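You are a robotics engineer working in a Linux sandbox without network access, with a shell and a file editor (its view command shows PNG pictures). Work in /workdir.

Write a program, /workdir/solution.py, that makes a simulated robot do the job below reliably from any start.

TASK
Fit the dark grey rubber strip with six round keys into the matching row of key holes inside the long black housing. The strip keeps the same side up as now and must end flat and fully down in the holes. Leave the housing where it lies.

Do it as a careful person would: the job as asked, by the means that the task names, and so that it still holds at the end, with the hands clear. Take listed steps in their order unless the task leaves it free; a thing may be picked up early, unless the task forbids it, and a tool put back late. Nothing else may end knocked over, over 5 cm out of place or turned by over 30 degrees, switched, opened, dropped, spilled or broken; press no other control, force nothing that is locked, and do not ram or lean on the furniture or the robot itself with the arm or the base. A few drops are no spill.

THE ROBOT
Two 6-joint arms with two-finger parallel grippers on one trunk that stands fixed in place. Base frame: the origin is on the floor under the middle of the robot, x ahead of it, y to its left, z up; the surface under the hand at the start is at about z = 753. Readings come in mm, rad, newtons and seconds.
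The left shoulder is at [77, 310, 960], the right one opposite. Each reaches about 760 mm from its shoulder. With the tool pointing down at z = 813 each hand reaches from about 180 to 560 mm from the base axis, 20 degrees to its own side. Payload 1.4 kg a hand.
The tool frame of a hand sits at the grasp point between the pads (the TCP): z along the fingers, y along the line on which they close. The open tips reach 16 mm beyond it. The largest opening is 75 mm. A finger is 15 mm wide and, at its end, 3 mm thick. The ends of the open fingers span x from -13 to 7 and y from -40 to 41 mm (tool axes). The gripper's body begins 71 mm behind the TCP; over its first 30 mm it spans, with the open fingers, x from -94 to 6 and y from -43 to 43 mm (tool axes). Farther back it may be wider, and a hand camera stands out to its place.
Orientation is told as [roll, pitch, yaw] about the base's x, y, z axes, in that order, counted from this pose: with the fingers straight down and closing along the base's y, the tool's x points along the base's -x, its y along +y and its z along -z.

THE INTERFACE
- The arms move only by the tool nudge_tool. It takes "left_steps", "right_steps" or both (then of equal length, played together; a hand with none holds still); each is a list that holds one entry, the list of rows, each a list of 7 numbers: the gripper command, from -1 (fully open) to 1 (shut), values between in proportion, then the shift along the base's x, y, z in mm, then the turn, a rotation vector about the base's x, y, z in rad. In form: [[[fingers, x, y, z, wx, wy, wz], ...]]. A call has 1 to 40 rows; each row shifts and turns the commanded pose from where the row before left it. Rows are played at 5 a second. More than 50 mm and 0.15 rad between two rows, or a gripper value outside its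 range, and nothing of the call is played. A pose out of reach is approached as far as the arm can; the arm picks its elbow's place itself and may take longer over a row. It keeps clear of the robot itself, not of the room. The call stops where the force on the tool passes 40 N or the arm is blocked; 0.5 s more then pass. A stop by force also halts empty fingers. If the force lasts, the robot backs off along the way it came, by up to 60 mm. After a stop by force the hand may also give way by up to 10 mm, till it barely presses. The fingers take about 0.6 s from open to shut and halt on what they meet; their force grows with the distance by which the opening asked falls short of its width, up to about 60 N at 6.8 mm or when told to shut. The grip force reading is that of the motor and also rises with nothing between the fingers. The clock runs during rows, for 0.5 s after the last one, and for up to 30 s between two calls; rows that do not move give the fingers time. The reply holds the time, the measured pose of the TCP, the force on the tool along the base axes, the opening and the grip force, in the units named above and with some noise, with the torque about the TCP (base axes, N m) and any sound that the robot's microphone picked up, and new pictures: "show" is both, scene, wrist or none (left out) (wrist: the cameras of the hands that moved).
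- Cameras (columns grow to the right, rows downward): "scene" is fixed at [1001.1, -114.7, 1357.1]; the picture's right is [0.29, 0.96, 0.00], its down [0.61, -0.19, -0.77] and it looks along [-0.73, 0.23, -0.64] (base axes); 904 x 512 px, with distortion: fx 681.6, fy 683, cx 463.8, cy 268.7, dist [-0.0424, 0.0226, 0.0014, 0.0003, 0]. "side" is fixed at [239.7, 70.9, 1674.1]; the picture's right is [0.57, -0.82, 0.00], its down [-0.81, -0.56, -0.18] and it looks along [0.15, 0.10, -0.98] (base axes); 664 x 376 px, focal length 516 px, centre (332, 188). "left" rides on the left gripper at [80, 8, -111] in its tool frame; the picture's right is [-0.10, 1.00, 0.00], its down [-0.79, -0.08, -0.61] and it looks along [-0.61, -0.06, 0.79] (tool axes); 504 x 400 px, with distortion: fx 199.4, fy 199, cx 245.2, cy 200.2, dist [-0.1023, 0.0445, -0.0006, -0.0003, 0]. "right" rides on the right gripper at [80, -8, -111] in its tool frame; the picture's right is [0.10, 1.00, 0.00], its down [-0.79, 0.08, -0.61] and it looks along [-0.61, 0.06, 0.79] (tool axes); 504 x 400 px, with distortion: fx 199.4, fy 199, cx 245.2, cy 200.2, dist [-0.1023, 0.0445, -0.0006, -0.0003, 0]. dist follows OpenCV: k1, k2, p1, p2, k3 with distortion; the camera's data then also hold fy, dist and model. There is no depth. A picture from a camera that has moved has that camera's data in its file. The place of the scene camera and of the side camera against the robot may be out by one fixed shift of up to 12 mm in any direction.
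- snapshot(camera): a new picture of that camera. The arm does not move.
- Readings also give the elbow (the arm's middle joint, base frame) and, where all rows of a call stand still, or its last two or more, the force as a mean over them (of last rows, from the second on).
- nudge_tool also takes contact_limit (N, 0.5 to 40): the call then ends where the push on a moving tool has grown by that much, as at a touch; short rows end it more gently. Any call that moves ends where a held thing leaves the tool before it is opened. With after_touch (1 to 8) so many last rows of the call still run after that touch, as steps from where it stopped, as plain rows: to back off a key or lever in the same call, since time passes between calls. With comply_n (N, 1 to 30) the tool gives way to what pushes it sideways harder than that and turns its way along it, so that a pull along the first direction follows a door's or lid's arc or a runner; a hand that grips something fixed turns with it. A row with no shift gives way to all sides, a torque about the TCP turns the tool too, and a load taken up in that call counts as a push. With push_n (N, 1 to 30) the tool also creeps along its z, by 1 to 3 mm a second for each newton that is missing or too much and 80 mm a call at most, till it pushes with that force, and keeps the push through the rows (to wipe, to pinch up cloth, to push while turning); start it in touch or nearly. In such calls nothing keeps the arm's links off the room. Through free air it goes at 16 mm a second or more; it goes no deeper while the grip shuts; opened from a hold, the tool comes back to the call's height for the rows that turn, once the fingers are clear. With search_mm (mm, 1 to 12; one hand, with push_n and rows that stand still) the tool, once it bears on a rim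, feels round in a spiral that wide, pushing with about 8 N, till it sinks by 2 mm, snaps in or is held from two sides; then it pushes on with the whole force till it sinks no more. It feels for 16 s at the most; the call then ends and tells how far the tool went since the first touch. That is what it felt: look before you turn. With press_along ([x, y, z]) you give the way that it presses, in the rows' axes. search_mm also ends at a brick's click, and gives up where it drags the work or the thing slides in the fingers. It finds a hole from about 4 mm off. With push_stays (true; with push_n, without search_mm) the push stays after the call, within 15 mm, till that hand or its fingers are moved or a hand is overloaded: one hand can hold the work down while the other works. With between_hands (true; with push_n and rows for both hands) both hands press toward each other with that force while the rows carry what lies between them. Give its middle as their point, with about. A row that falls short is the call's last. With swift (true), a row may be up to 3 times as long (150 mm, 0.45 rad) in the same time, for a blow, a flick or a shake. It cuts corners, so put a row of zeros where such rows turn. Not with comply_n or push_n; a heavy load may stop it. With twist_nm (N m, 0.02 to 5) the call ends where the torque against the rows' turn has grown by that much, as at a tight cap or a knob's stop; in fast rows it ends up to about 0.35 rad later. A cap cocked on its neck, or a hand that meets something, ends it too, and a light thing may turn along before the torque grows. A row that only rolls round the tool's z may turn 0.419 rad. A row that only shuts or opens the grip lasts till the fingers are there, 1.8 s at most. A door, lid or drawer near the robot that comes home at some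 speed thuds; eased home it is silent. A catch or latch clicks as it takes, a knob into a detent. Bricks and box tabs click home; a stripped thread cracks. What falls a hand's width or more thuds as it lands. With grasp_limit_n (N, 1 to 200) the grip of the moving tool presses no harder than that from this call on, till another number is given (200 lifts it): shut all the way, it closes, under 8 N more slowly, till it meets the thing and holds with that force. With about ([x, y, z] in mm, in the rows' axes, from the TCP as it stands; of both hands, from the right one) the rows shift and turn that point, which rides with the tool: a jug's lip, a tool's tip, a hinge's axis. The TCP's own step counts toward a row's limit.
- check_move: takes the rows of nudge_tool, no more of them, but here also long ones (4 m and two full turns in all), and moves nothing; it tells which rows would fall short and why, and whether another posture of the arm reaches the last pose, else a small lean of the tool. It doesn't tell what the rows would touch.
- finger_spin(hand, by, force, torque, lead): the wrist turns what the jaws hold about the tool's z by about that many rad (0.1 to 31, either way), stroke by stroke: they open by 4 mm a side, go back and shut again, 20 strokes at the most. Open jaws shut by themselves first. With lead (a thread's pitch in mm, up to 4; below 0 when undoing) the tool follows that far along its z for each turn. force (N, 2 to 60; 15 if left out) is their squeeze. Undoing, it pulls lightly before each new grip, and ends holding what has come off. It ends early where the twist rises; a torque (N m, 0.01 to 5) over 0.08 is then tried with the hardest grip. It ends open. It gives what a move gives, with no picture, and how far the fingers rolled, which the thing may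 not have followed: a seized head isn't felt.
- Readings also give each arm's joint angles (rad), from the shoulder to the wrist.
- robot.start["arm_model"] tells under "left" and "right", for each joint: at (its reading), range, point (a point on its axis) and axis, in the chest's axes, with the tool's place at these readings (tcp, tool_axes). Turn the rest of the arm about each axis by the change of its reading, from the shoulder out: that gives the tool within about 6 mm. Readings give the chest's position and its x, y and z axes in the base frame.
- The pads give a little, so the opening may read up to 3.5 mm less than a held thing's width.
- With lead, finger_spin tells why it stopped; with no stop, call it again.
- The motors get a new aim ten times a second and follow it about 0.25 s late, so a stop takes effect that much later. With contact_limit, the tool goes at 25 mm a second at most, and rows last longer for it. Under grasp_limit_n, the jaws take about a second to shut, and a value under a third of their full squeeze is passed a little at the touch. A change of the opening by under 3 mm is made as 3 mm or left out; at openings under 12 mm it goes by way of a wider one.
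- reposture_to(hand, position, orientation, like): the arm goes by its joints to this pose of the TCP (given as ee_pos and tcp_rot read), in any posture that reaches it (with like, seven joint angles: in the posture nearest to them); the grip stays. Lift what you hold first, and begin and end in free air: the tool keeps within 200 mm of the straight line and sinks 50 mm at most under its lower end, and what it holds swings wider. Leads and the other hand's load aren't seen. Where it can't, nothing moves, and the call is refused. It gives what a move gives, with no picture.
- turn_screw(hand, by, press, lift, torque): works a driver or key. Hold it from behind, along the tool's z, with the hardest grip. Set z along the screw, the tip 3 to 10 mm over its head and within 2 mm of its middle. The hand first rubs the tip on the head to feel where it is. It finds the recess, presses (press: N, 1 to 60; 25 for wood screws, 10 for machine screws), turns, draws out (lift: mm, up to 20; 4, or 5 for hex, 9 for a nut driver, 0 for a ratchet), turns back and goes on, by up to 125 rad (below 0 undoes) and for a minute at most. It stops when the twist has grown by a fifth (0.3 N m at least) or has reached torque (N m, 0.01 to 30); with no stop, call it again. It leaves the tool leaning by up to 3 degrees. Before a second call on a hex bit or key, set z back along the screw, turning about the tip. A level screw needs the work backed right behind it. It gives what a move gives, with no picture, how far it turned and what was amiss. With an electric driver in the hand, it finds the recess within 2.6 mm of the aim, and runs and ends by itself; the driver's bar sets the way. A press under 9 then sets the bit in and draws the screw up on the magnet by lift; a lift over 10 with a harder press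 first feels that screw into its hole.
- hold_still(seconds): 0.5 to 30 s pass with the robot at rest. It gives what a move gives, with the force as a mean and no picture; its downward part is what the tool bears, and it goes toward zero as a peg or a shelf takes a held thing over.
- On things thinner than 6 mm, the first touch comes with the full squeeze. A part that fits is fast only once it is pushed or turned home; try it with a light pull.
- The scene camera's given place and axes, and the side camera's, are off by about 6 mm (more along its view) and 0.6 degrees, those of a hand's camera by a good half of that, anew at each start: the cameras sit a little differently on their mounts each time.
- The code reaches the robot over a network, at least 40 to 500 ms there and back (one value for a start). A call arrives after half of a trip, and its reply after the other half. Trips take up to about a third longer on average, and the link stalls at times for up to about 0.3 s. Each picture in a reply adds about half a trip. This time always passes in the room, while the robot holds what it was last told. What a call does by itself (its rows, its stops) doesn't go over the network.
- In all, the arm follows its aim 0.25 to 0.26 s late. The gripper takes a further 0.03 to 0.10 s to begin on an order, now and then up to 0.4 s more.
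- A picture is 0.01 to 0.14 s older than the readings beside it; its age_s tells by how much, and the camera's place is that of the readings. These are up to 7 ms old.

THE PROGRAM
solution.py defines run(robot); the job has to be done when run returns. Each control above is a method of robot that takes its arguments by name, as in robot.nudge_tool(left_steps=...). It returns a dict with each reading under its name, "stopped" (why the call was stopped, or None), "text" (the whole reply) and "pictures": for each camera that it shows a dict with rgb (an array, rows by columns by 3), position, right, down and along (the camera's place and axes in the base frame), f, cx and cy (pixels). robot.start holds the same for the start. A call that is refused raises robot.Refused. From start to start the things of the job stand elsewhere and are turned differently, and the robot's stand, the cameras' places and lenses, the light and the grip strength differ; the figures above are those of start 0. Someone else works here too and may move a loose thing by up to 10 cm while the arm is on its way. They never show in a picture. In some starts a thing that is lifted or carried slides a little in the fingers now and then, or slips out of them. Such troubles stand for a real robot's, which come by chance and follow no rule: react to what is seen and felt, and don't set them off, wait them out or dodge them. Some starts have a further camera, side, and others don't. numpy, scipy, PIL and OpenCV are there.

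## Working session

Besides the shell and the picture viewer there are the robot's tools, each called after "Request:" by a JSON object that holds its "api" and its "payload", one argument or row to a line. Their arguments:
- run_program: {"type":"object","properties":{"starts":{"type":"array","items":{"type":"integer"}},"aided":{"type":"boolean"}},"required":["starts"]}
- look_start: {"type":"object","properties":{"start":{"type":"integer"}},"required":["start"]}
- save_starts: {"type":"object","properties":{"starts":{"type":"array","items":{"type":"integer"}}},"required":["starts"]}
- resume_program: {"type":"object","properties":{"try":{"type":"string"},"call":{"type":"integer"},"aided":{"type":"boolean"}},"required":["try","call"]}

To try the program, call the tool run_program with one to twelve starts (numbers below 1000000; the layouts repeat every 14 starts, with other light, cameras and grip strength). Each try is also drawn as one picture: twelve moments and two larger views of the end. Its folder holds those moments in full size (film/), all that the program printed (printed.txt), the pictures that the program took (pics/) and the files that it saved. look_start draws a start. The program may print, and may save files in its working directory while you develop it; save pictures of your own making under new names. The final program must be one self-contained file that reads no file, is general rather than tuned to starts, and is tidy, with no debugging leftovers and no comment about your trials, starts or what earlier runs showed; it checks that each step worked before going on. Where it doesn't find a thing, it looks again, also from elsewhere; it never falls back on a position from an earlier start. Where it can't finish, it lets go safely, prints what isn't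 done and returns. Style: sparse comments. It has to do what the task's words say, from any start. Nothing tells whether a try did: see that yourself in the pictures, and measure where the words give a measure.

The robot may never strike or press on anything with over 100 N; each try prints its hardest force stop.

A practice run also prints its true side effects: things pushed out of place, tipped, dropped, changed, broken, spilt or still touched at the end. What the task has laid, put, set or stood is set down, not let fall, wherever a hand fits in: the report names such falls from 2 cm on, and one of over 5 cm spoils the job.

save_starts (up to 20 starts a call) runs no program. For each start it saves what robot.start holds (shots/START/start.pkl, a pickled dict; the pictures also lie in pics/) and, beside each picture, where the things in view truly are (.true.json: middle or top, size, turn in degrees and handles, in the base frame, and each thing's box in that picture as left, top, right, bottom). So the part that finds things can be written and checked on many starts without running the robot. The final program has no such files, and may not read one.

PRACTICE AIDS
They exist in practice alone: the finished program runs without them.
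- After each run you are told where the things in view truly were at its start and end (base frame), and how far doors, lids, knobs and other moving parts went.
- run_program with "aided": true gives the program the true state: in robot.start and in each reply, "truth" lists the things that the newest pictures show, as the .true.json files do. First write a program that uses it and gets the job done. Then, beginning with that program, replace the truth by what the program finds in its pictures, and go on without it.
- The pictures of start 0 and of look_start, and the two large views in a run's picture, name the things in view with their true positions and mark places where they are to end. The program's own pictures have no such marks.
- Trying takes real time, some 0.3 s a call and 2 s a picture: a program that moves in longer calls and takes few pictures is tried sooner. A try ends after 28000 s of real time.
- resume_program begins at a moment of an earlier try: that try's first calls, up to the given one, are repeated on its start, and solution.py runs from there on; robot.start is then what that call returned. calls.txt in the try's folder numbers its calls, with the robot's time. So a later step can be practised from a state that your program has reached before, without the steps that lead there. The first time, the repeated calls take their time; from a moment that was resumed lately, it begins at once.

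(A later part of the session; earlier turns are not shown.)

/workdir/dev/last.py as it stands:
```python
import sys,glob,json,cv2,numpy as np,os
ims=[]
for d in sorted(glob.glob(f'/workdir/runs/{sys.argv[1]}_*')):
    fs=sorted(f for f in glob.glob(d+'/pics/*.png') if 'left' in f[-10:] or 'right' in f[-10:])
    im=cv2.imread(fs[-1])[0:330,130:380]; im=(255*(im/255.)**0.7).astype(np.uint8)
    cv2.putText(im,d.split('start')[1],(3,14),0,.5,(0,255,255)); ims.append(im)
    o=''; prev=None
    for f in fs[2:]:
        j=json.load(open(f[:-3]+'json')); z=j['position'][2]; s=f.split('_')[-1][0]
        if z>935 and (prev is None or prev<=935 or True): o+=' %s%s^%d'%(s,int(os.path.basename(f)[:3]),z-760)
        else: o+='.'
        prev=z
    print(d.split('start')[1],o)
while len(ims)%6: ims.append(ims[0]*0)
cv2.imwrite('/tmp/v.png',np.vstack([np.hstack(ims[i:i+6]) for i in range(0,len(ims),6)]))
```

View /tmp/v.png

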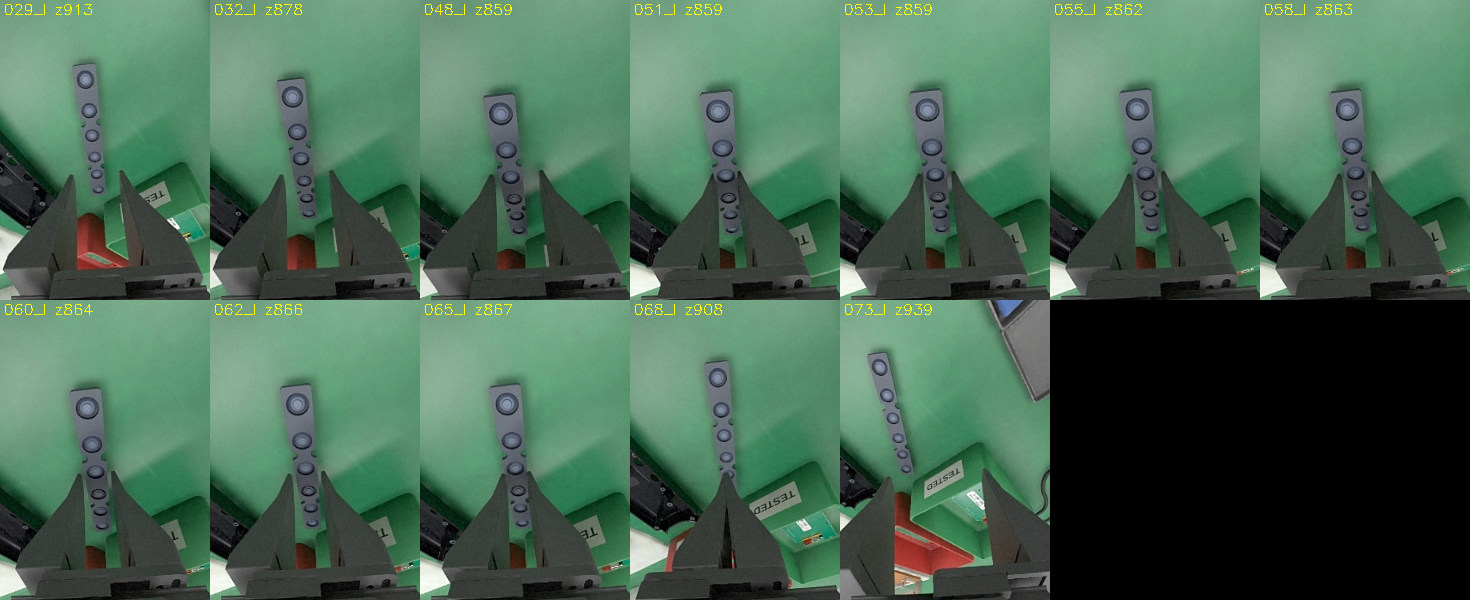

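Request:
{"api": "run_program", "payload": {
  "starts": [140000,140013,140028,140041,140057,140060,140075,140076,140092,140093,140108,140110]
}}

```text
start 140000: the program ran to its end; ended at 216 s after 152 calls; force stops 0; side effects: none; picture: runs/055_start140000/film.png
truly, at the start (base frame, mm): silicone key strip middle [497.0, 40.0, 757.0], turned 34.0 degrees; key holes top [507.0, -85.0, 755.0], turned -15.0 degrees; inspection stamp middle [450.0, 185.0, 792.0], turned 0.0 degrees; lot card middle [416.0, -250.0, 761.0], turned -90.0 degrees; panel housing middle [501.0, -105.0, 768.0], turned -15.0 degrees; ink pad middle [585.0, 192.0, 761.0], turned -90.0 degrees; key strip tray middle [540.0, -250.0, 771.0], turned -92.0 degrees; circuit board middle [464.0, -407.0, 793.0], turned -135.0 degrees; circuit board middle [479.0, -399.0, 766.0], turned -105.0 degrees; circuit board middle [466.0, -426.0, 783.0], turned -93.0 degrees; circuit board middle [511.0, -396.0, 765.0], turned -149.0 degrees; circuit board middle [523.0, -404.0, 784.0], turned -115.0 degrees; circuit board middle [546.0, -401.0, 772.0], turned 94.0 degrees; circuit board middle [493.0, -449.0, 774.0], turned -126.0 degrees
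truly, at the end (base frame, mm): silicone key strip middle [506.0, -85.0, 760.0], turned -15.0 degrees; key holes top [507.0, -84.0, 755.0], turned -15.0 degrees; circuit board middle [464.0, -407.0, 793.0], turned -135.0 degrees; circuit board middle [466.0, -426.0, 783.0], turned -93.0 degrees; lot card middle [416.0, -250.0, 761.0], turned -90.0 degrees; circuit board middle [479.0, -399.0, 766.0], turned -105.0 degrees; circuit board middle [493.0, -449.0, 774.0], turned -126.0 degrees; circuit board middle [511.0, -396.0, 765.0], turned -149.0 degrees; circuit board middle [523.0, -404.0, 784.0], turned -115.0 degrees; circuit board middle [528.0, -469.0, 774.0], turned -139.0 degrees; inspection stamp middle [450.0, 185.0, 792.0], turned 0.0 degrees; circuit board middle [546.0, -401.0, 772.0], turned 94.0 degrees; circuit board middle [551.0, -475.0, 776.0], turned -115.0 degrees; key strip tray middle [540.0, -250.0, 771.0], turned -92.0 degrees; circuit board middle [578.0, -476.0, 777.0], turned -142.0 degrees; circuit board middle [599.0, -396.0, 771.0], turned -84.0 degrees
truly, parts that move: tester lid turns from 0 (shut) to 100 (open) degrees: -0 at the start, -0 to -0 on the way, -0 at the end
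The strip is seated.

start 140013: the program ran to its end; ended at 122 s after 77 calls; force stops 0; side effects: none; picture: runs/055_start140013/film.png
truly, at the start (base frame, mm): silicone key strip middle [329.0, 129.0, 757.0], turned 134.0 degrees; key holes top [405.0, -16.0, 755.0], turned -177.0 degrees; inspection stamp middle [350.0, 235.0, 792.0], turned 0.0 degrees; lot card middle [316.0, -200.0, 761.0], turned -90.0 degrees; panel housing middle [404.0, 5.0, 768.0], turned -177.0 degrees; key strip tray middle [440.0, -200.0, 771.0], turned -92.0 degrees; ink pad middle [485.0, 242.0, 761.0], turned -90.0 degrees; circuit board middle [364.0, -357.0, 793.0], turned -135.0 degrees; circuit board middle [379.0, -349.0, 766.0], turned -105.0 degrees; circuit board middle [411.0, -346.0, 765.0], turned -149.0 degrees; circuit board middle [366.0, -376.0, 783.0], turned -93.0 degrees; circuit board middle [423.0, -354.0, 784.0], turned -115.0 degrees; circuit board middle [446.0, -351.0, 772.0], turned 94.0 degrees; circuit board middle [393.0, -399.0, 774.0], turned -126.0 degrees; tester mains plug middle [645.0, 288.0, 819.0], turned 0.0 degrees; circuit board middle [499.0, -346.0, 771.0], turned -84.0 degrees
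truly, at the end (base frame, mm): silicone key strip middle [405.0, -15.0, 760.0], turned -178.0 degrees; key holes top [405.0, -16.0, 755.0], turned -177.0 degrees; circuit board middle [364.0, -357.0, 793.0], turned -135.0 degrees; circuit board middle [366.0, -376.0, 783.0], turned -93.0 degrees; circuit board middle [393.0, -399.0, 774.0], turned -126.0 degrees; circuit board middle [379.0, -349.0, 766.0], turned -105.0 degrees; circuit board middle [402.0, -423.0, 776.0], turned -39.0 degrees; circuit board middle [423.0, -354.0, 784.0], turned -115.0 degrees; inspection stamp middle [350.0, 235.0, 792.0], turned 0.0 degrees; circuit board middle [428.0, -419.0, 774.0], turned -139.0 degrees; circuit board middle [411.0, -346.0, 765.0], turned -149.0 degrees; circuit board middle [451.0, -425.0, 776.0], turned -115.0 degrees; circuit board middle [446.0, -351.0, 772.0], turned 94.0 degrees; circuit board middle [478.0, -426.0, 777.0], turned -142.0 degrees; lot card middle [316.0, -200.0, 761.0], turned -90.0 degrees; circuit board middle [499.0, -346.0, 771.0], turned -84.0 degrees
The strip is seated.

start 140028: the program ran to its end; ended at 178 s after 120 calls; force stops 0; side effects: none; picture: runs/055_start140028/film.png
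truly, at the start (base frame, mm): silicone key strip middle [497.0, 40.0, 757.0], turned 34.0 degrees; key holes top [507.0, -85.0, 755.0], turned -15.0 degrees; inspection stamp middle [450.0, 185.0, 792.0], turned 0.0 degrees; lot card middle [416.0, -250.0, 761.0], turned -90.0 degrees; panel housing middle [501.0, -105.0, 768.0], turned -15.0 degrees; key strip tray middle [540.0, -250.0, 771.0], turned -92.0 degrees; ink pad middle [585.0, 192.0, 761.0], turned -90.0 degrees; circuit board middle [464.0, -407.0, 793.0], turned -135.0 degrees; circuit board middle [466.0, -426.0, 783.0], turned -93.0 degrees; circuit board middle [479.0, -399.0, 766.0], turned -105.0 degrees; circuit board middle [511.0, -396.0, 765.0], turned -149.0 degrees; circuit board middle [523.0, -404.0, 784.0], turned -115.0 degrees; circuit board middle [546.0, -401.0, 772.0], turned 94.0 degrees; circuit board middle [493.0, -449.0, 774.0], turned -126.0 degrees
truly, at the end (base frame, mm): silicone key strip middle [507.0, -80.0, 760.0], turned -15.0 degrees; key holes top [508.0, -81.0, 755.0], turned -15.0 degrees; circuit board middle [464.0, -407.0, 793.0], turned -135.0 degrees; circuit board middle [466.0, -426.0, 783.0], turned -93.0 degrees; circuit board middle [479.0, -399.0, 766.0], turned -105.0 degrees; lot card middle [416.0, -250.0, 761.0], turned -90.0 degrees; circuit board middle [493.0, -449.0, 774.0], turned -126.0 degrees; circuit board middle [511.0, -396.0, 765.0], turned -149.0 degrees; circuit board middle [523.0, -404.0, 784.0], turned -115.0 degrees; circuit board middle [528.0, -469.0, 774.0], turned -139.0 degrees; inspection stamp middle [450.0, 185.0, 792.0], turned 0.0 degrees; circuit board middle [546.0, -401.0, 772.0], turned 94.0 degrees; circuit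 board middle [551.0, -475.0, 776.0], turned -115.0 degrees; circuit board middle [578.0, -476.0, 777.0], turned -142.0 degrees; key strip tray middle [540.0, -250.0, 771.0], turned -92.0 degrees; circuit board middle [599.0, -396.0, 771.0], turned -84.0 degrees
The strip is seated.

start 140041: the program ran to its end; ended at 113 s after 83 calls; force stops 0; side effects: none; picture: runs/055_start140041/film.png
truly, at the start (base frame, mm): silicone key strip middle [329.0, 129.0, 757.0], turned 134.0 degrees; key holes top [405.0, -16.0, 755.0], turned -177.0 degrees; inspection stamp middle [350.0, 235.0, 792.0], turned 0.0 degrees; lot card middle [316.0, -200.0, 761.0], turned -90.0 degrees; panel housing middle [404.0, 5.0, 768.0], turned -177.0 degrees; ink pad middle [485.0, 242.0, 761.0], turned -90.0 degrees; key strip tray middle [440.0, -200.0, 771.0], turned -92.0 degrees; circuit board middle [364.0, -357.0, 793.0], turned -135.0 degrees; circuit board middle [379.0, -349.0, 766.0], turned -105.0 degrees; circuit board middle [411.0, -346.0, 765.0], turned -149.0 degrees; circuit board middle [366.0, -376.0, 783.0], turned -93.0 degrees; circuit board middle [423.0, -354.0, 784.0], turned -115.0 degrees; circuit board middle [446.0, -351.0, 772.0], turned 94.0 degrees; tester mains plug middle [645.0, 288.0, 819.0], turned 0.0 degrees; circuit board middle [393.0, -399.0, 774.0], turned -126.0 degrees; circuit board middle [499.0, -346.0, 771.0], turned -84.0 degrees
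truly, at the end (base frame, mm): silicone key strip middle [405.0, -18.0, 760.0], turned -177.0 degrees; key holes top [405.0, -18.0, 755.0], turned -177.0 degrees; circuit board middle [364.0, -357.0, 793.0], turned -135.0 degrees; circuit board middle [366.0, -376.0, 783.0], turned -93.0 degrees; circuit board middle [393.0, -399.0, 774.0], turned -126.0 degrees; circuit board middle [379.0, -349.0, 766.0], turned -105.0 degrees; circuit board middle [402.0, -423.0, 776.0], turned -39.0 degrees; circuit board middle [423.0, -354.0, 784.0], turned -115.0 degrees; circuit board middle [428.0, -419.0, 774.0], turned -139.0 degrees; circuit board middle [411.0, -346.0, 765.0], turned -149.0 degrees; inspection stamp middle [350.0, 235.0, 792.0], turned 0.0 degrees; circuit board middle [451.0, -425.0, 776.0], turned -115.0 degrees; circuit board middle [446.0, -351.0, 772.0], turned 94.0 degrees; circuit board middle [478.0, -426.0, 777.0], turned -142.0 degrees; lot card middle [316.0, -200.0, 761.0], turned -90.0 degrees; circuit board middle [499.0, -346.0, 771.0], turned -84.0 degrees
The strip is seated.

start 140057: the program ran to its end; ended at 372 s after 269 calls; force stops 0; side effects: none; picture: runs/055_start140057/film.png
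truly, at the start (base frame, mm): silicone key strip middle [423.0, 28.0, 757.0], turned 18.0 degrees; key holes top [435.0, -105.0, 755.0], turned 167.0 degrees; inspection stamp middle [400.0, 185.0, 792.0], turned 0.0 degrees; lot card middle [366.0, -250.0, 761.0], turned -90.0 degrees; panel housing middle [440.0, -84.0, 768.0], turned 167.0 degrees; key strip tray middle [490.0, -250.0, 771.0], turned -92.0 degrees; ink pad middle [535.0, 192.0, 761.0], turned -90.0 degrees; circuit board middle [414.0, -407.0, 793.0], turned -135.0 degrees; circuit board middle [461.0, -396.0, 765.0], turned -149.0 degrees; circuit board middle [429.0, -399.0, 766.0], turned -105.0 degrees; circuit board middle [416.0, -426.0, 783.0], turned -93.0 degrees; circuit board middle [473.0, -404.0, 784.0], turned -115.0 degrees; circuit board middle [496.0, -401.0, 772.0], turned 94.0 degrees; circuit board middle [443.0, -449.0, 774.0], turned -126.0 degrees; circuit board middle [549.0, -396.0, 771.0], turned -84.0 degrees; circuit board middle [478.0, -469.0, 774.0], turned -139.0 degrees
truly, at the end (base frame, mm): silicone key strip middle [435.0, -105.0, 760.0], turned -13.0 degrees; key holes top [435.0, -105.0, 755.0], turned 167.0 degrees; circuit board middle [414.0, -407.0, 793.0], turned -135.0 degrees; circuit board middle [416.0, -426.0, 783.0], turned -93.0 degrees; circuit board middle [429.0, -399.0, 766.0], turned -105.0 degrees; circuit board middle [443.0, -449.0, 774.0], turned -126.0 degrees; lot card middle [366.0, -250.0, 761.0], turned -90.0 degrees; circuit board middle [461.0, -396.0, 765.0], turned -149.0 degrees; circuit board middle [473.0, -404.0, 784.0], turned -115.0 degrees; circuit board middle [478.0, -469.0, 774.0], turned -139.0 degrees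; circuit board middle [496.0, -401.0, 772.0], turned 94.0 degrees; inspection stamp middle [400.0, 185.0, 792.0], turned 0.0 degrees; circuit board middle [501.0, -475.0, 776.0], turned -115.0 degrees; circuit board middle [528.0, -476.0, 777.0], turned -142.0 degrees; key strip tray middle [490.0, -250.0, 771.0], turned -92.0 degrees; circuit board middle [549.0, -396.0, 771.0], turned -84.0 degrees
The strip is seated.

start 140060: the program ran to its end; ended at 81 s after 69 calls; force stops 0; side effects: none; picture: runs/055_start140060/film.png
truly, at the start (base frame, mm): silicone key strip middle [462.0, 70.0, 757.0], turned 150.0 degrees; key holes top [414.0, -43.0, 755.0], turned -14.0 degrees; inspection stamp middle [350.0, 185.0, 792.0], turned 0.0 degrees; panel housing middle [409.0, -63.0, 768.0], turned -14.0 degrees; lot card middle [316.0, -250.0, 761.0], turned -90.0 degrees; ink pad middle [485.0, 192.0, 761.0], turned -90.0 degrees; key strip tray middle [440.0, -250.0, 771.0], turned -92.0 degrees; circuit board middle [364.0, -407.0, 793.0], turned -135.0 degrees; circuit board middle [411.0, -396.0, 765.0], turned -149.0 degrees; circuit board middle [379.0, -399.0, 766.0], turned -105.0 degrees; circuit board middle [423.0, -404.0, 784.0], turned -115.0 degrees; circuit board middle [446.0, -401.0, 772.0], turned 94.0 degrees; circuit board middle [366.0, -426.0, 783.0], turned -93.0 degrees; tester mains plug middle [645.0, 238.0, 819.0], turned 0.0 degrees; red reject bin middle [650.0, -105.0, 783.0], turned -89.0 degrees; circuit board middle [499.0, -396.0, 771.0], turned -84.0 degrees
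truly, at the end (base frame, mm): silicone key strip middle [416.0, -40.0, 760.0], turned 165.0 degrees; key holes top [416.0, -39.0, 755.0], turned -15.0 degrees; circuit board middle [364.0, -407.0, 793.0], turned -135.0 degrees; circuit board middle [366.0, -426.0, 783.0], turned -93.0 degrees; circuit board middle [379.0, -399.0, 766.0], turned -105.0 degrees; circuit board middle [393.0, -449.0, 774.0], turned -126.0 degrees; circuit board middle [423.0, -404.0, 784.0], turned -115.0 degrees; circuit board middle [411.0, -396.0, 765.0], turned -149.0 degrees; circuit board middle [402.0, -473.0, 776.0], turned -39.0 degrees; circuit board middle [428.0, -469.0, 774.0], turned -139.0 degrees; lot card middle [316.0, -250.0, 761.0], turned -90.0 degrees; circuit board middle [446.0, -401.0, 772.0], turned 94.0 degrees; inspection stamp middle [350.0, 185.0, 792.0], turned 0.0 degrees; circuit board middle [451.0, -475.0, 776.0], turned -115.0 degrees; circuit board middle [478.0, -476.0, 777.0], turned -142.0 degrees; circuit board middle [499.0, -396.0, 771.0], turned -84.0 degrees
The strip is seated.

start 140075: the program ran to its end; ended at 214 s after 139 calls; force stops 0; side effects: none; picture: runs/055_start140075/film.png
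truly, at the start (base frame, mm): silicone key strip middle [428.0, 99.0, 757.0], turned 132.0 degrees; key holes top [499.0, -22.0, 755.0], turned 2.0 degrees; inspection stamp middle [450.0, 185.0, 792.0], turned 0.0 degrees; lot card middle [416.0, -250.0, 761.0], turned -90.0 degrees; panel housing middle [500.0, -43.0, 768.0], turned 2.0 degrees; ink pad middle [585.0, 192.0, 761.0], turned -90.0 degrees; key strip tray middle [540.0, -250.0, 771.0], turned -92.0 degrees; circuit board middle [464.0, -407.0, 793.0], turned -135.0 degrees
truly, at the end (base frame, mm): silicone key strip middle [497.0, -24.0, 760.0], turned -178.0 degrees; key holes top [497.0, -23.0, 755.0], turned 2.0 degrees; circuit board middle [464.0, -407.0, 793.0], turned -135.0 degrees; circuit board middle [466.0, -426.0, 783.0], turned -93.0 degrees; lot card middle [416.0, -250.0, 761.0], turned -90.0 degrees; circuit board middle [479.0, -399.0, 766.0], turned -105.0 degrees; circuit board middle [493.0, -449.0, 774.0], turned -126.0 degrees; circuit board middle [511.0, -396.0, 765.0], turned -149.0 degrees; circuit board middle [523.0, -404.0, 784.0], turned -115.0 degrees; circuit board middle [528.0, -469.0, 774.0], turned -139.0 degrees; inspection stamp middle [450.0, 185.0, 792.0], turned 0.0 degrees; circuit board middle [546.0, -401.0, 772.0], turned 94.0 degrees; circuit board middle [551.0, -475.0, 776.0], turned -115.0 degrees; key strip tray middle [540.0, -250.0, 771.0], turned -92.0 degrees; circuit board middle [578.0, -476.0, 777.0], turned -142.0 degrees; circuit board middle [599.0, -396.0, 771.0], turned -84.0 degrees
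The strip is seated.

start 140076: the program ran to its end; ended at 260 s after 155 calls; force stops 0; side effects: none; picture: runs/055_start140076/film.png
truly, at the start (base frame, mm): silicone key strip middle [511.0, 132.0, 757.0], turned 0.0 degrees; key holes top [489.0, -9.0, 755.0], turned 5.0 degrees; inspection stamp middle [450.0, 235.0, 792.0], turned 0.0 degrees; ink pad middle [585.0, 242.0, 761.0], turned -90.0 degrees; lot card middle [416.0, -200.0, 761.0], turned -90.0 degrees; panel housing middle [491.0, -30.0, 768.0], turned 5.0 degrees; key strip tray middle [540.0, -200.0, 771.0], turned -92.0 degrees; circuit board middle [464.0, -357.0, 793.0], turned -135.0 degrees; circuit board middle [479.0, -349.0, 766.0], turned -105.0 degrees; circuit board middle [466.0, -376.0, 783.0], turned -93.0 degrees; circuit board middle [511.0, -346.0, 765.0], turned -149.0 degrees; tester mains plug middle [745.0, 288.0, 819.0], turned 0.0 degrees; circuit board middle [523.0, -354.0, 784.0], turned -115.0 degrees; circuit board middle [546.0, -351.0, 772.0], turned 94.0 degrees
truly, at the end (base frame, mm): silicone key strip middle [489.0, -6.0, 760.0], turned 5.0 degrees; key holes top [489.0, -6.0, 755.0], turned 5.0 degrees; circuit board middle [464.0, -357.0, 793.0], turned -135.0 degrees; circuit board middle [466.0, -376.0, 783.0], turned -93.0 degrees; circuit board middle [479.0, -349.0, 766.0], turned -105.0 degrees; circuit board middle [493.0, -399.0, 774.0], turned -126.0 degrees; inspection stamp middle [450.0, 235.0, 792.0], turned 0.0 degrees; circuit board middle [511.0, -346.0, 765.0], turned -149.0 degrees; lot card middle [416.0, -200.0, 761.0], turned -90.0 degrees; circuit board middle [523.0, -354.0, 784.0], turned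 -115.0 degrees; circuit board middle [528.0, -419.0, 774.0], turned -139.0 degrees; circuit board middle [546.0, -351.0, 772.0], turned 94.0 degrees; circuit board middle [551.0, -425.0, 776.0], turned -115.0 degrees; circuit board middle [578.0, -426.0, 777.0], turned -142.0 degrees; key strip tray middle [540.0, -200.0, 771.0], turned -92.0 degrees; circuit board middle [599.0, -346.0, 771.0], turned -84.0 degrees
The strip is seated.

start 140092: the program ran to its end; ended at 269 s after 190 calls; force stops 0; side effects: none; picture: runs/055_start140092/film.png
truly, at the start (base frame, mm): silicone key strip middle [471.0, 68.0, 757.0], turned 28.0 degrees; key holes top [433.0, -50.0, 755.0], turned 9.0 degrees; inspection stamp middle [400.0, 185.0, 792.0], turned 0.0 degrees; ink pad middle [535.0, 192.0, 761.0], turned -90.0 degrees; lot card middle [366.0, -250.0, 761.0], turned -90.0 degrees; panel housing middle [436.0, -71.0, 768.0], turned 9.0 degrees; key strip tray middle [490.0, -250.0, 771.0], turned -92.0 degrees; tester mains plug middle [695.0, 238.0, 819.0], turned 0.0 degrees; circuit board middle [414.0, -407.0, 793.0], turned -135.0 degrees; circuit board middle [429.0, -399.0, 766.0], turned -105.0 degrees; circuit board middle [416.0, -426.0, 783.0], turned -93.0 degrees; circuit board middle [461.0, -396.0, 765.0], turned -149.0 degrees; circuit board middle [473.0, -404.0, 784.0], turned -115.0 degrees; circuit board middle [496.0, -401.0, 772.0], turned 94.0 degrees; green tested bin middle [700.0, 20.0, 783.0], turned -91.0 degrees; circuit board middle [443.0, -449.0, 774.0], turned -126.0 degrees
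truly, at the end (base frame, mm): silicone key strip middle [432.0, -48.0, 760.0], turned 9.0 degrees; key holes top [432.0, -49.0, 755.0], turned 9.0 degrees; circuit board middle [414.0, -407.0, 793.0], turned -135.0 degrees; circuit board middle [416.0, -426.0, 783.0], turned -93.0 degrees; circuit board middle [429.0, -399.0, 766.0], turned -105.0 degrees; circuit board middle [443.0, -449.0, 774.0], turned -126.0 degrees; circuit board middle [461.0, -396.0, 765.0], turned -149.0 degrees; circuit board middle [473.0, -404.0, 784.0], turned -115.0 degrees; lot card middle [366.0, -250.0, 761.0], turned -90.0 degrees; circuit board middle [478.0, -469.0, 774.0], turned -139.0 degrees; circuit board middle [496.0, -401.0, 772.0], turned 94.0 degrees; circuit board middle [501.0, -475.0, 776.0], turned -115.0 degrees; inspection stamp middle [400.0, 185.0, 792.0], turned 0.0 degrees; circuit board middle [528.0, -476.0, 777.0], turned -142.0 degrees; key strip tray middle [490.0, -250.0, 771.0], turned -92.0 degrees; circuit board middle [549.0, -396.0, 771.0], turned -84.0 degrees
The strip is seated.

start 140093: the program ran to its end; ended at 93 s after 76 calls; force stops 0; side effects: none; picture: runs/055_start140093/film.png
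truly, at the start (base frame, mm): silicone key strip middle [417.0, 6.0, 757.0], turned -23.0 degrees; key holes top [413.0, -82.0, 755.0], turned -8.0 degrees; lot card middle [316.0, -250.0, 761.0], turned -90.0 degrees; panel housing middle [410.0, -103.0, 768.0], turned -8.0 degrees; key strip tray middle [440.0, -250.0, 771.0], turned -92.0 degrees; inspection stamp middle [350.0, 185.0, 792.0], turned 0.0 degrees; circuit board middle [364.0, -407.0, 793.0], turned -135.0 degrees; ink pad middle [485.0, 192.0, 761.0], turned -90.0 degrees; circuit board middle [411.0, -396.0, 765.0], turned -149.0 degrees; circuit board middle [379.0, -399.0, 766.0], turned -105.0 degrees; circuit board middle [423.0, -404.0, 784.0], turned -115.0 degrees; circuit board middle [446.0, -401.0, 772.0], turned 94.0 degrees; circuit board middle [366.0, -426.0, 783.0], turned -93.0 degrees; circuit board middle [499.0, -396.0, 771.0], turned -84.0 degrees; circuit board middle [393.0, -449.0, 774.0], turned -126.0 degrees; circuit board middle [428.0, -469.0, 774.0], turned -139.0 degrees
truly, at the end (base frame, mm): silicone key strip middle [413.0, -82.0, 760.0], turned -8.0 degrees; key holes top [413.0, -81.0, 755.0], turned -8.0 degrees; circuit board middle [364.0, -407.0, 793.0], turned -135.0 degrees; circuit board middle [366.0, -426.0, 783.0], turned -93.0 degrees; circuit board middle [379.0, -399.0, 766.0], turned -105.0 degrees; circuit board middle [393.0, -449.0, 774.0], turned -126.0 degrees; circuit board middle [423.0, -404.0, 784.0], turned -115.0 degrees; circuit board middle [411.0, -396.0, 765.0], turned -149.0 degrees; circuit board middle [402.0, -473.0, 776.0], turned -39.0 degrees; lot card middle [316.0, -250.0, 761.0], turned -90.0 degrees; circuit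 board middle [428.0, -469.0, 774.0], turned -139.0 degrees; circuit board middle [446.0, -401.0, 772.0], turned 94.0 degrees; circuit board middle [451.0, -475.0, 776.0], turned -115.0 degrees; circuit board middle [478.0, -476.0, 777.0], turned -142.0 degrees; inspection stamp middle [350.0, 185.0, 792.0], turned 0.0 degrees; key strip tray middle [440.0, -250.0, 771.0], turned -92.0 degrees
The strip is seated.

start 140108: the program ran to its end; ended at 178 s after 127 calls; force stops 0; side effects: none; picture: runs/055_start140108/film.png
truly, at the start (base frame, mm): silicone key strip middle [473.0, 105.0, 757.0], turned -121.0 degrees; key holes top [487.0, 2.0, 755.0], turned 6.0 degrees; inspection stamp middle [450.0, 235.0, 792.0], turned 0.0 degrees; lot card middle [416.0, -200.0, 761.0], turned -90.0 degrees; panel housing middle [489.0, -19.0, 768.0], turned 6.0 degrees; ink pad middle [585.0, 242.0, 761.0], turned -90.0 degrees; key strip tray middle [540.0, -200.0, 771.0], turned -92.0 degrees; circuit board middle [464.0, -357.0, 793.0], turned -135.0 degrees; circuit board middle [479.0, -349.0, 766.0], turned -105.0 degrees; circuit board middle [466.0, -376.0, 783.0], turned -93.0 degrees; circuit board middle [511.0, -346.0, 765.0], turned -149.0 degrees; circuit board middle [523.0, -354.0, 784.0], turned -115.0 degrees; tester mains plug middle [745.0, 288.0, 819.0], turned 0.0 degrees; circuit board middle [546.0, -351.0, 772.0], turned 94.0 degrees; green tested bin middle [750.0, 70.0, 783.0], turned -91.0 degrees
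truly, at the end (base frame, mm): silicone key strip middle [486.0, 2.0, 760.0], turned -174.0 degrees; key holes top [487.0, 3.0, 755.0], turned 6.0 degrees; circuit board middle [464.0, -357.0, 793.0], turned -135.0 degrees; circuit board middle [466.0, -376.0, 783.0], turned -93.0 degrees; circuit board middle [493.0, -399.0, 774.0], turned -126.0 degrees; circuit board middle [479.0, -349.0, 766.0], turned -105.0 degrees; inspection stamp middle [450.0, 235.0, 792.0], turned 0.0 degrees; circuit board middle [511.0, -346.0, 765.0], turned -149.0 degrees; circuit board middle [523.0, -354.0, 784.0], turned -115.0 degrees; lot card middle [416.0, -200.0, 761.0], turned -90.0 degrees; circuit board middle [528.0, -419.0, 774.0], turned -139.0 degrees; circuit board middle [551.0, -425.0, 776.0], turned -115.0 degrees; circuit board middle [546.0, -351.0, 772.0], turned 94.0 degrees; circuit board middle [578.0, -426.0, 777.0], turned -142.0 degrees; ink pad middle [585.0, 242.0, 761.0], turned -90.0 degrees; key strip tray middle [540.0, -200.0, 771.0], turned -92.0 degrees
The strip is seated.

start 140110: the program ran to its end; ended at 312 s after 193 calls; force stops 0; side effects: none; picture: runs/055_start140110/film.png
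truly, at the start (base frame, mm): silicone key strip middle [473.0, 63.0, 757.0], turned -147.0 degrees; key holes top [493.0, -117.0, 755.0], turned 163.0 degrees; lot card middle [416.0, -250.0, 761.0], turned -90.0 degrees; panel housing middle [499.0, -97.0, 768.0], turned 163.0 degrees; inspection stamp middle [450.0, 185.0, 792.0], turned 0.0 degrees; key strip tray middle [540.0, -250.0, 771.0], turned -92.0 degrees; circuit board middle [464.0, -407.0, 793.0], turned -135.0 degrees; circuit board middle [479.0, -399.0, 766.0], turned -105.0 degrees; circuit board middle [511.0, -396.0, 765.0], turned -149.0 degrees; circuit board middle [466.0, -426.0, 783.0], turned -93.0 degrees; circuit board middle [523.0, -404.0, 784.0], turned -115.0 degrees; circuit board middle [546.0, -401.0, 772.0], turned 94.0 degrees; ink pad middle [585.0, 192.0, 761.0], turned -90.0 degrees; circuit board middle [493.0, -449.0, 774.0], turned -126.0 degrees; circuit board middle [599.0, -396.0, 771.0], turned -84.0 degrees; circuit board middle [528.0, -469.0, 774.0], turned -139.0 degrees
truly, at the end (base frame, mm): silicone key strip middle [493.0, -117.0, 760.0], turned 163.0 degrees; key holes top [493.0, -118.0, 755.0], turned 163.0 degrees; circuit board middle [464.0, -407.0, 793.0], turned -135.0 degrees; circuit board middle [466.0, -426.0, 783.0], turned -93.0 degrees; circuit board middle [479.0, -399.0, 766.0], turned -105.0 degrees; lot card middle [416.0, -250.0, 761.0], turned -90.0 degrees; circuit board middle [493.0, -449.0, 774.0], turned -126.0 degrees; circuit board middle [511.0, -396.0, 765.0], turned -149.0 degrees; circuit board middle [523.0, -404.0, 784.0], turned -115.0 degrees; inspection stamp middle [450.0, 185.0, 792.0], turned 0.0 degrees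; circuit board middle [528.0, -469.0, 774.0], turned -139.0 degrees; circuit board middle [546.0, -401.0, 772.0], turned 94.0 degrees; circuit board middle [551.0, -475.0, 776.0], turned -115.0 degrees; circuit board middle [578.0, -476.0, 777.0], turned -142.0 degrees; key strip tray middle [540.0, -250.0, 771.0], turned -92.0 degrees; circuit board middle [599.0, -396.0, 771.0], turned -84.0 degrees
The strip is seated.
```

```bash
cd /workdir && cmp solution.py dev/final_054.py && echo same && python dev/last.py 055 2>&1 | tail -60
```

```text
same
140000  r11^209. r16^193 l22^187. l27^175 l33^213 l34^213.. l44^191 l45^191 l47^188 l49^188....... r94^179 r98^179 r101^207............................
140013  l6^212. l11^194 l19^205........................
140028  r9^214. r14^200 l20^188. l26^176 l32^213..... l72^185 l75^183 r82^200....................
140041  l6^211. l11^197 l14^209. l20^180 l23^178 l26^211.........................
140057  r6^213. r11^206 r13^213.......................... r98^180 r101^183 r108^187.... r144^183 r147^181 r150^198............................ r226^181 r229^182 r231^197 r232^198............................
140060  l7^204. l12^190 l14^195......................
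140075  r10^206. r15^188 l22^194. l27^176 l34^208..... l75^185 l78^182 r84^197..............................
140076  r10^204. r16^184 l23^182. l28^177 l34^210. l41^182 l43^181 l52^187..... l87^184 l90^184 r96^192..... r118^181 r121^180 r124^205.....................
140092  r9^212. r14^193 l20^187. l27^180 l33^217..... l79^182 l82^182 r88^203....................................................
140093  r6^214. r11^198 r13^204..........................
140108  r10^194. r15^185 l22^182.. l35^206..... l72^186 l75^184 r79^193.......................
140110  r9^207. r15^201 l21^190. l27^175 l33^206..... l72^181 l75^182 r81^211. r87^186 r89^185 l97^199..... l138^183 l141^183 r146^212............................
```

```bash
cd /workdir && cat dev/last.py dev/pv.py; ls -d */055* 055* 2>/dev/null | head -20; ls
```

```text
import sys,glob,json,cv2,numpy as np,os
ims=[]
for d in sorted(glob.glob(f'/workdir/runs/{sys.argv[1]}_*')):
    fs=sorted(f for f in glob.glob(d+'/pics/*.png') if 'left' in f[-10:] or 'right' in f[-10:])
    im=cv2.imread(fs[-1])[0:330,130:380]; im=(255*(im/255.)**0.7).astype(np.uint8)
    cv2.putText(im,d.split('start')[1],(3,14),0,.5,(0,255,255)); ims.append(im)
    o=''; prev=None
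    for f in fs[2:]:
        j=json.load(open(f[:-3]+'json')); z=j['position'][2]; s=f.split('_')[-1][0]
        if z>935 and (prev is None or prev<=935 or True): o+=' %s%s^%d'%(s,int(os.path.basename(f)[:3]),z-760)
        else: o+='.'
        prev=z
    print(d.split('start')[1],o)
while len(ims)%6: ims.append(ims[0]*0)
cv2.imwrite('/tmp/v.png',np.vstack([np.hstack(ims[i:i+6]) for i in range(0,len(ims),6)]))
import sys,glob,json,cv2,numpy as np,os
a,b=map(int,sys.argv[2:4]); ims=[]
for f in sorted(glob.glob(f'/workdir/runs/{sys.argv[1]}/pics/*.png')):
    n=os.path.basename(f)
    if a<=int(n[:3])<=b and ('left' in n or 'right' in n):
        im=cv2.imread(f)[0:300,150:360]; im=(255*(im/255.)**0.7).astype(np.uint8)
        cv2.putText(im,n[:5]+' z%d'%json.load(open(f[:-3]+'json'))['position'][2],(3,14),0,.5,(0,255,255)); ims.append(im)
ims=ims[-14:]
while len(ims)%7: ims.append(ims[0]*0)
cv2.imwrite('/tmp/v.png',np.vstack([np.hstack(ims[i:i+7]) for i in range(0,len(ims),7)]))
runs/055_start140000
runs/055_start140013
runs/055_start140028
runs/055_start140041
runs/055_start140057
runs/055_start140060
runs/055_start140075
runs/055_start140076
runs/055_start140092
runs/055_start140093
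runs/055_start140108
runs/055_start140110
dev
pics
runs
shots
solution.py
src
start0
```

```bash
cd /workdir && cp /tmp/v.png /tmp/last055.png && python dev/pv.py 055_start140057 70 108 && cp /tmp/v.png /tmp/a1.png && python dev/pv.py 055_start140057 108 152 && cp /tmp/v.png /tmp/a2.png && python dev/pv.py 055_start140057 195 232 && cp /tmp/v.png /tmp/a3.png; for s in 140057 140092 140110 140000 140076; do echo == $s; cat runs/055_start$s/printed.txt | tail -15; done; ls runs/055_start140057
```

```text
== 140057
The strip is seated.
== 140092
The strip is seated.
== 140110
The strip is seated.
== 140000
The strip is seated.
== 140076
The strip is seated.
calls.txt
film
film.png
pics
printed.txt
solution.py
```

View /tmp/last055.png

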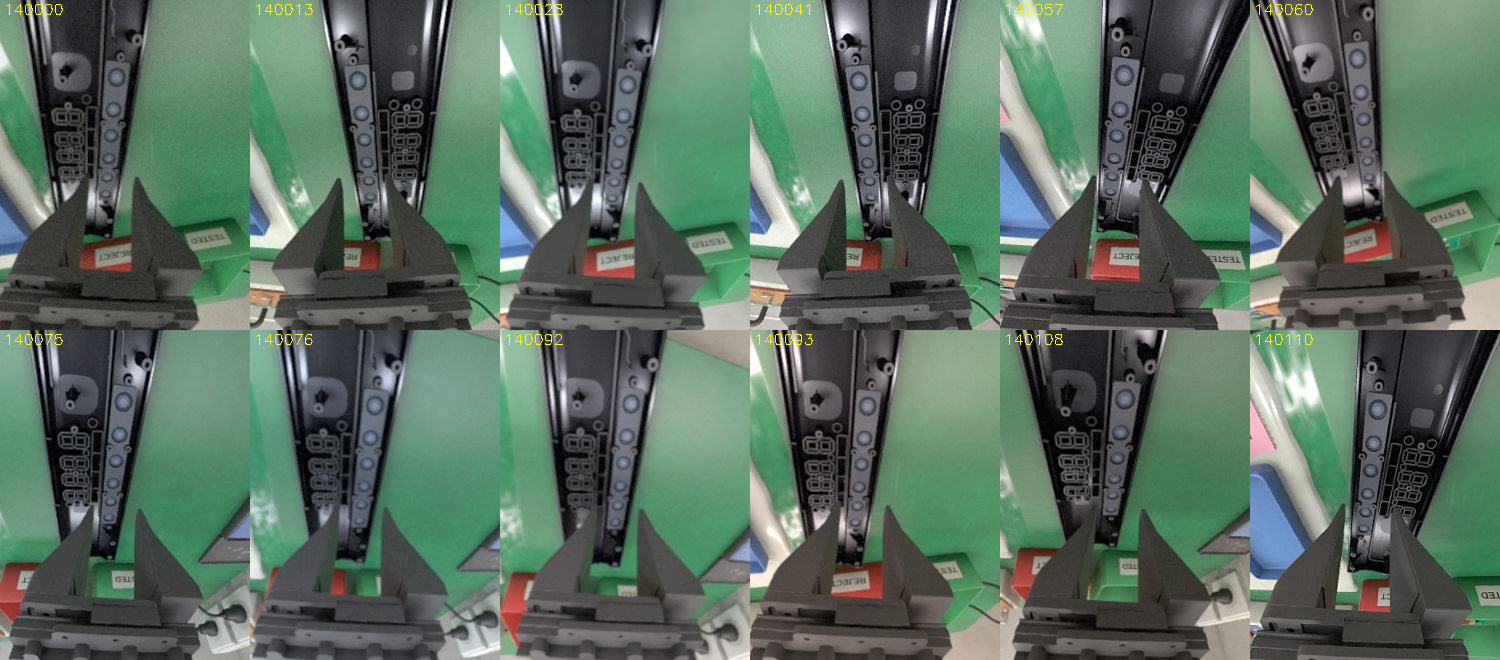

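View /tmp/a1.png

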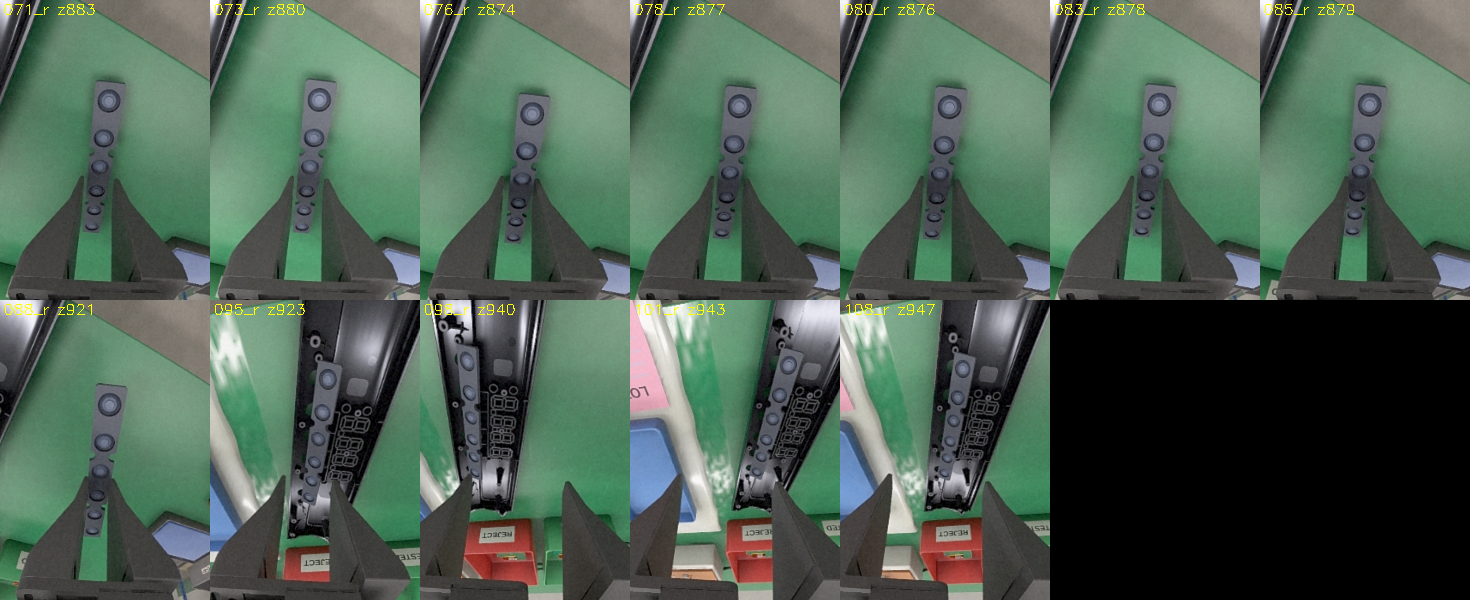

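```bash
cd /workdir && sed -n 84,98p runs/055_start140057/calls.txt | cut -c1-260; echo; sed -n 136,146p runs/055_start140057/calls.txt | cut -c1-260; echo;  sed -n 215,228p runs/055_start140057/calls.txt | cut -c1-260
python dev/pv.py 055_start140092 88 140 && cp /tmp/v.png /tmp/b1.png; python dev/pv.py 055_start140092 140 190 && cp /tmp/v.png /tmp/b2.png; python dev/pv.py 055_start140110 55 146 && cp /tmp/v.png /tmp/c1.png;  python dev/pv.py 055_start140076 60 124 && cp /tmp/v.png /tmp/d1.png; python dev/last.py 054
```

```text
84 105.7 s nudge_tool
85 114.4 s nudge_tool
86 117.5 s nudge_tool
87 117.7 s snapshot
88 117.9 s snapshot
89 121.4 s nudge_tool
90 122.2 s nudge_tool
91 126.5 s nudge_tool
92 127.4 s nudge_tool
93 131.4 s nudge_tool
94 132.5 s nudge_tool
95 133.6 s nudge_tool
96 134.5 s nudge_tool
97 137.6 s nudge_tool
98 138.5 s nudge_tool

136 196.6 s nudge_tool
137 197.5 s nudge_tool
138 198.4 s nudge_tool
139 199.3 s nudge_tool
140 202.7 s nudge_tool
141 203.6 s nudge_tool
142 205.4 s nudge_tool
143 206.3 s nudge_tool
144 207.4 s nudge_tool
145 208.2 s nudge_tool
146 209.3 s nudge_tool

215 301.2 s nudge_tool
216 304.7 s nudge_tool
217 305.6 s nudge_tool
218 307.6 s nudge_tool
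219 308.5 s nudge_tool
220 309.6 s nudge_tool
221 310.5 s nudge_tool
222 311.6 s nudge_tool
223 312.4 s nudge_tool
224 313.6 s nudge_tool
225 314.4 s nudge_tool
226 315.4 s nudge_tool
227 316.3 s nudge_tool
228 317.4 s nudge_tool
70001  r6^212. r11^195 r14^199..........................................
70002  r6^213. r11^206 r14^212.....................
70003  l6^208. l11^198 l14^212.....................
70004  l6^201. l11^190 l14^201. l20^178 l23^178 l26^200 l27^200........... l73^179. l79^201.........................................
70005  r10^200. r15^189 l22^184.. l37^204..... l77^182 l80^183 r86^204.........................................
70006  r9^210. r15^187 l22^184. l27^175 l33^210.. l42^181 l45^180 l52^201..... l89^184 l93^185 r98^184..................................
70007  r6^202. r11^191 r13^197................................
70008  r10^214. r15^197 l21^189.. l33^214..... l74^185 l77^185 r83^208.....................
70009  r6^212. r11^202 r14^210. r20^181 r22^182 r23^182 l31^191. l37^182 l43^211..... l83^184 l86^189 r92^214........................
70010  r10^192. r15^180 l22^183. l28^177 l35^206..... l75^188 l78^186 r84^199.....................................
70011  l6^213. l11^205 l15^218...................
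70012  r9^214. r14^202 l20^184. l26^178 l32^204..... l73^184 l76^183 r82^209 r83^209...................................
```

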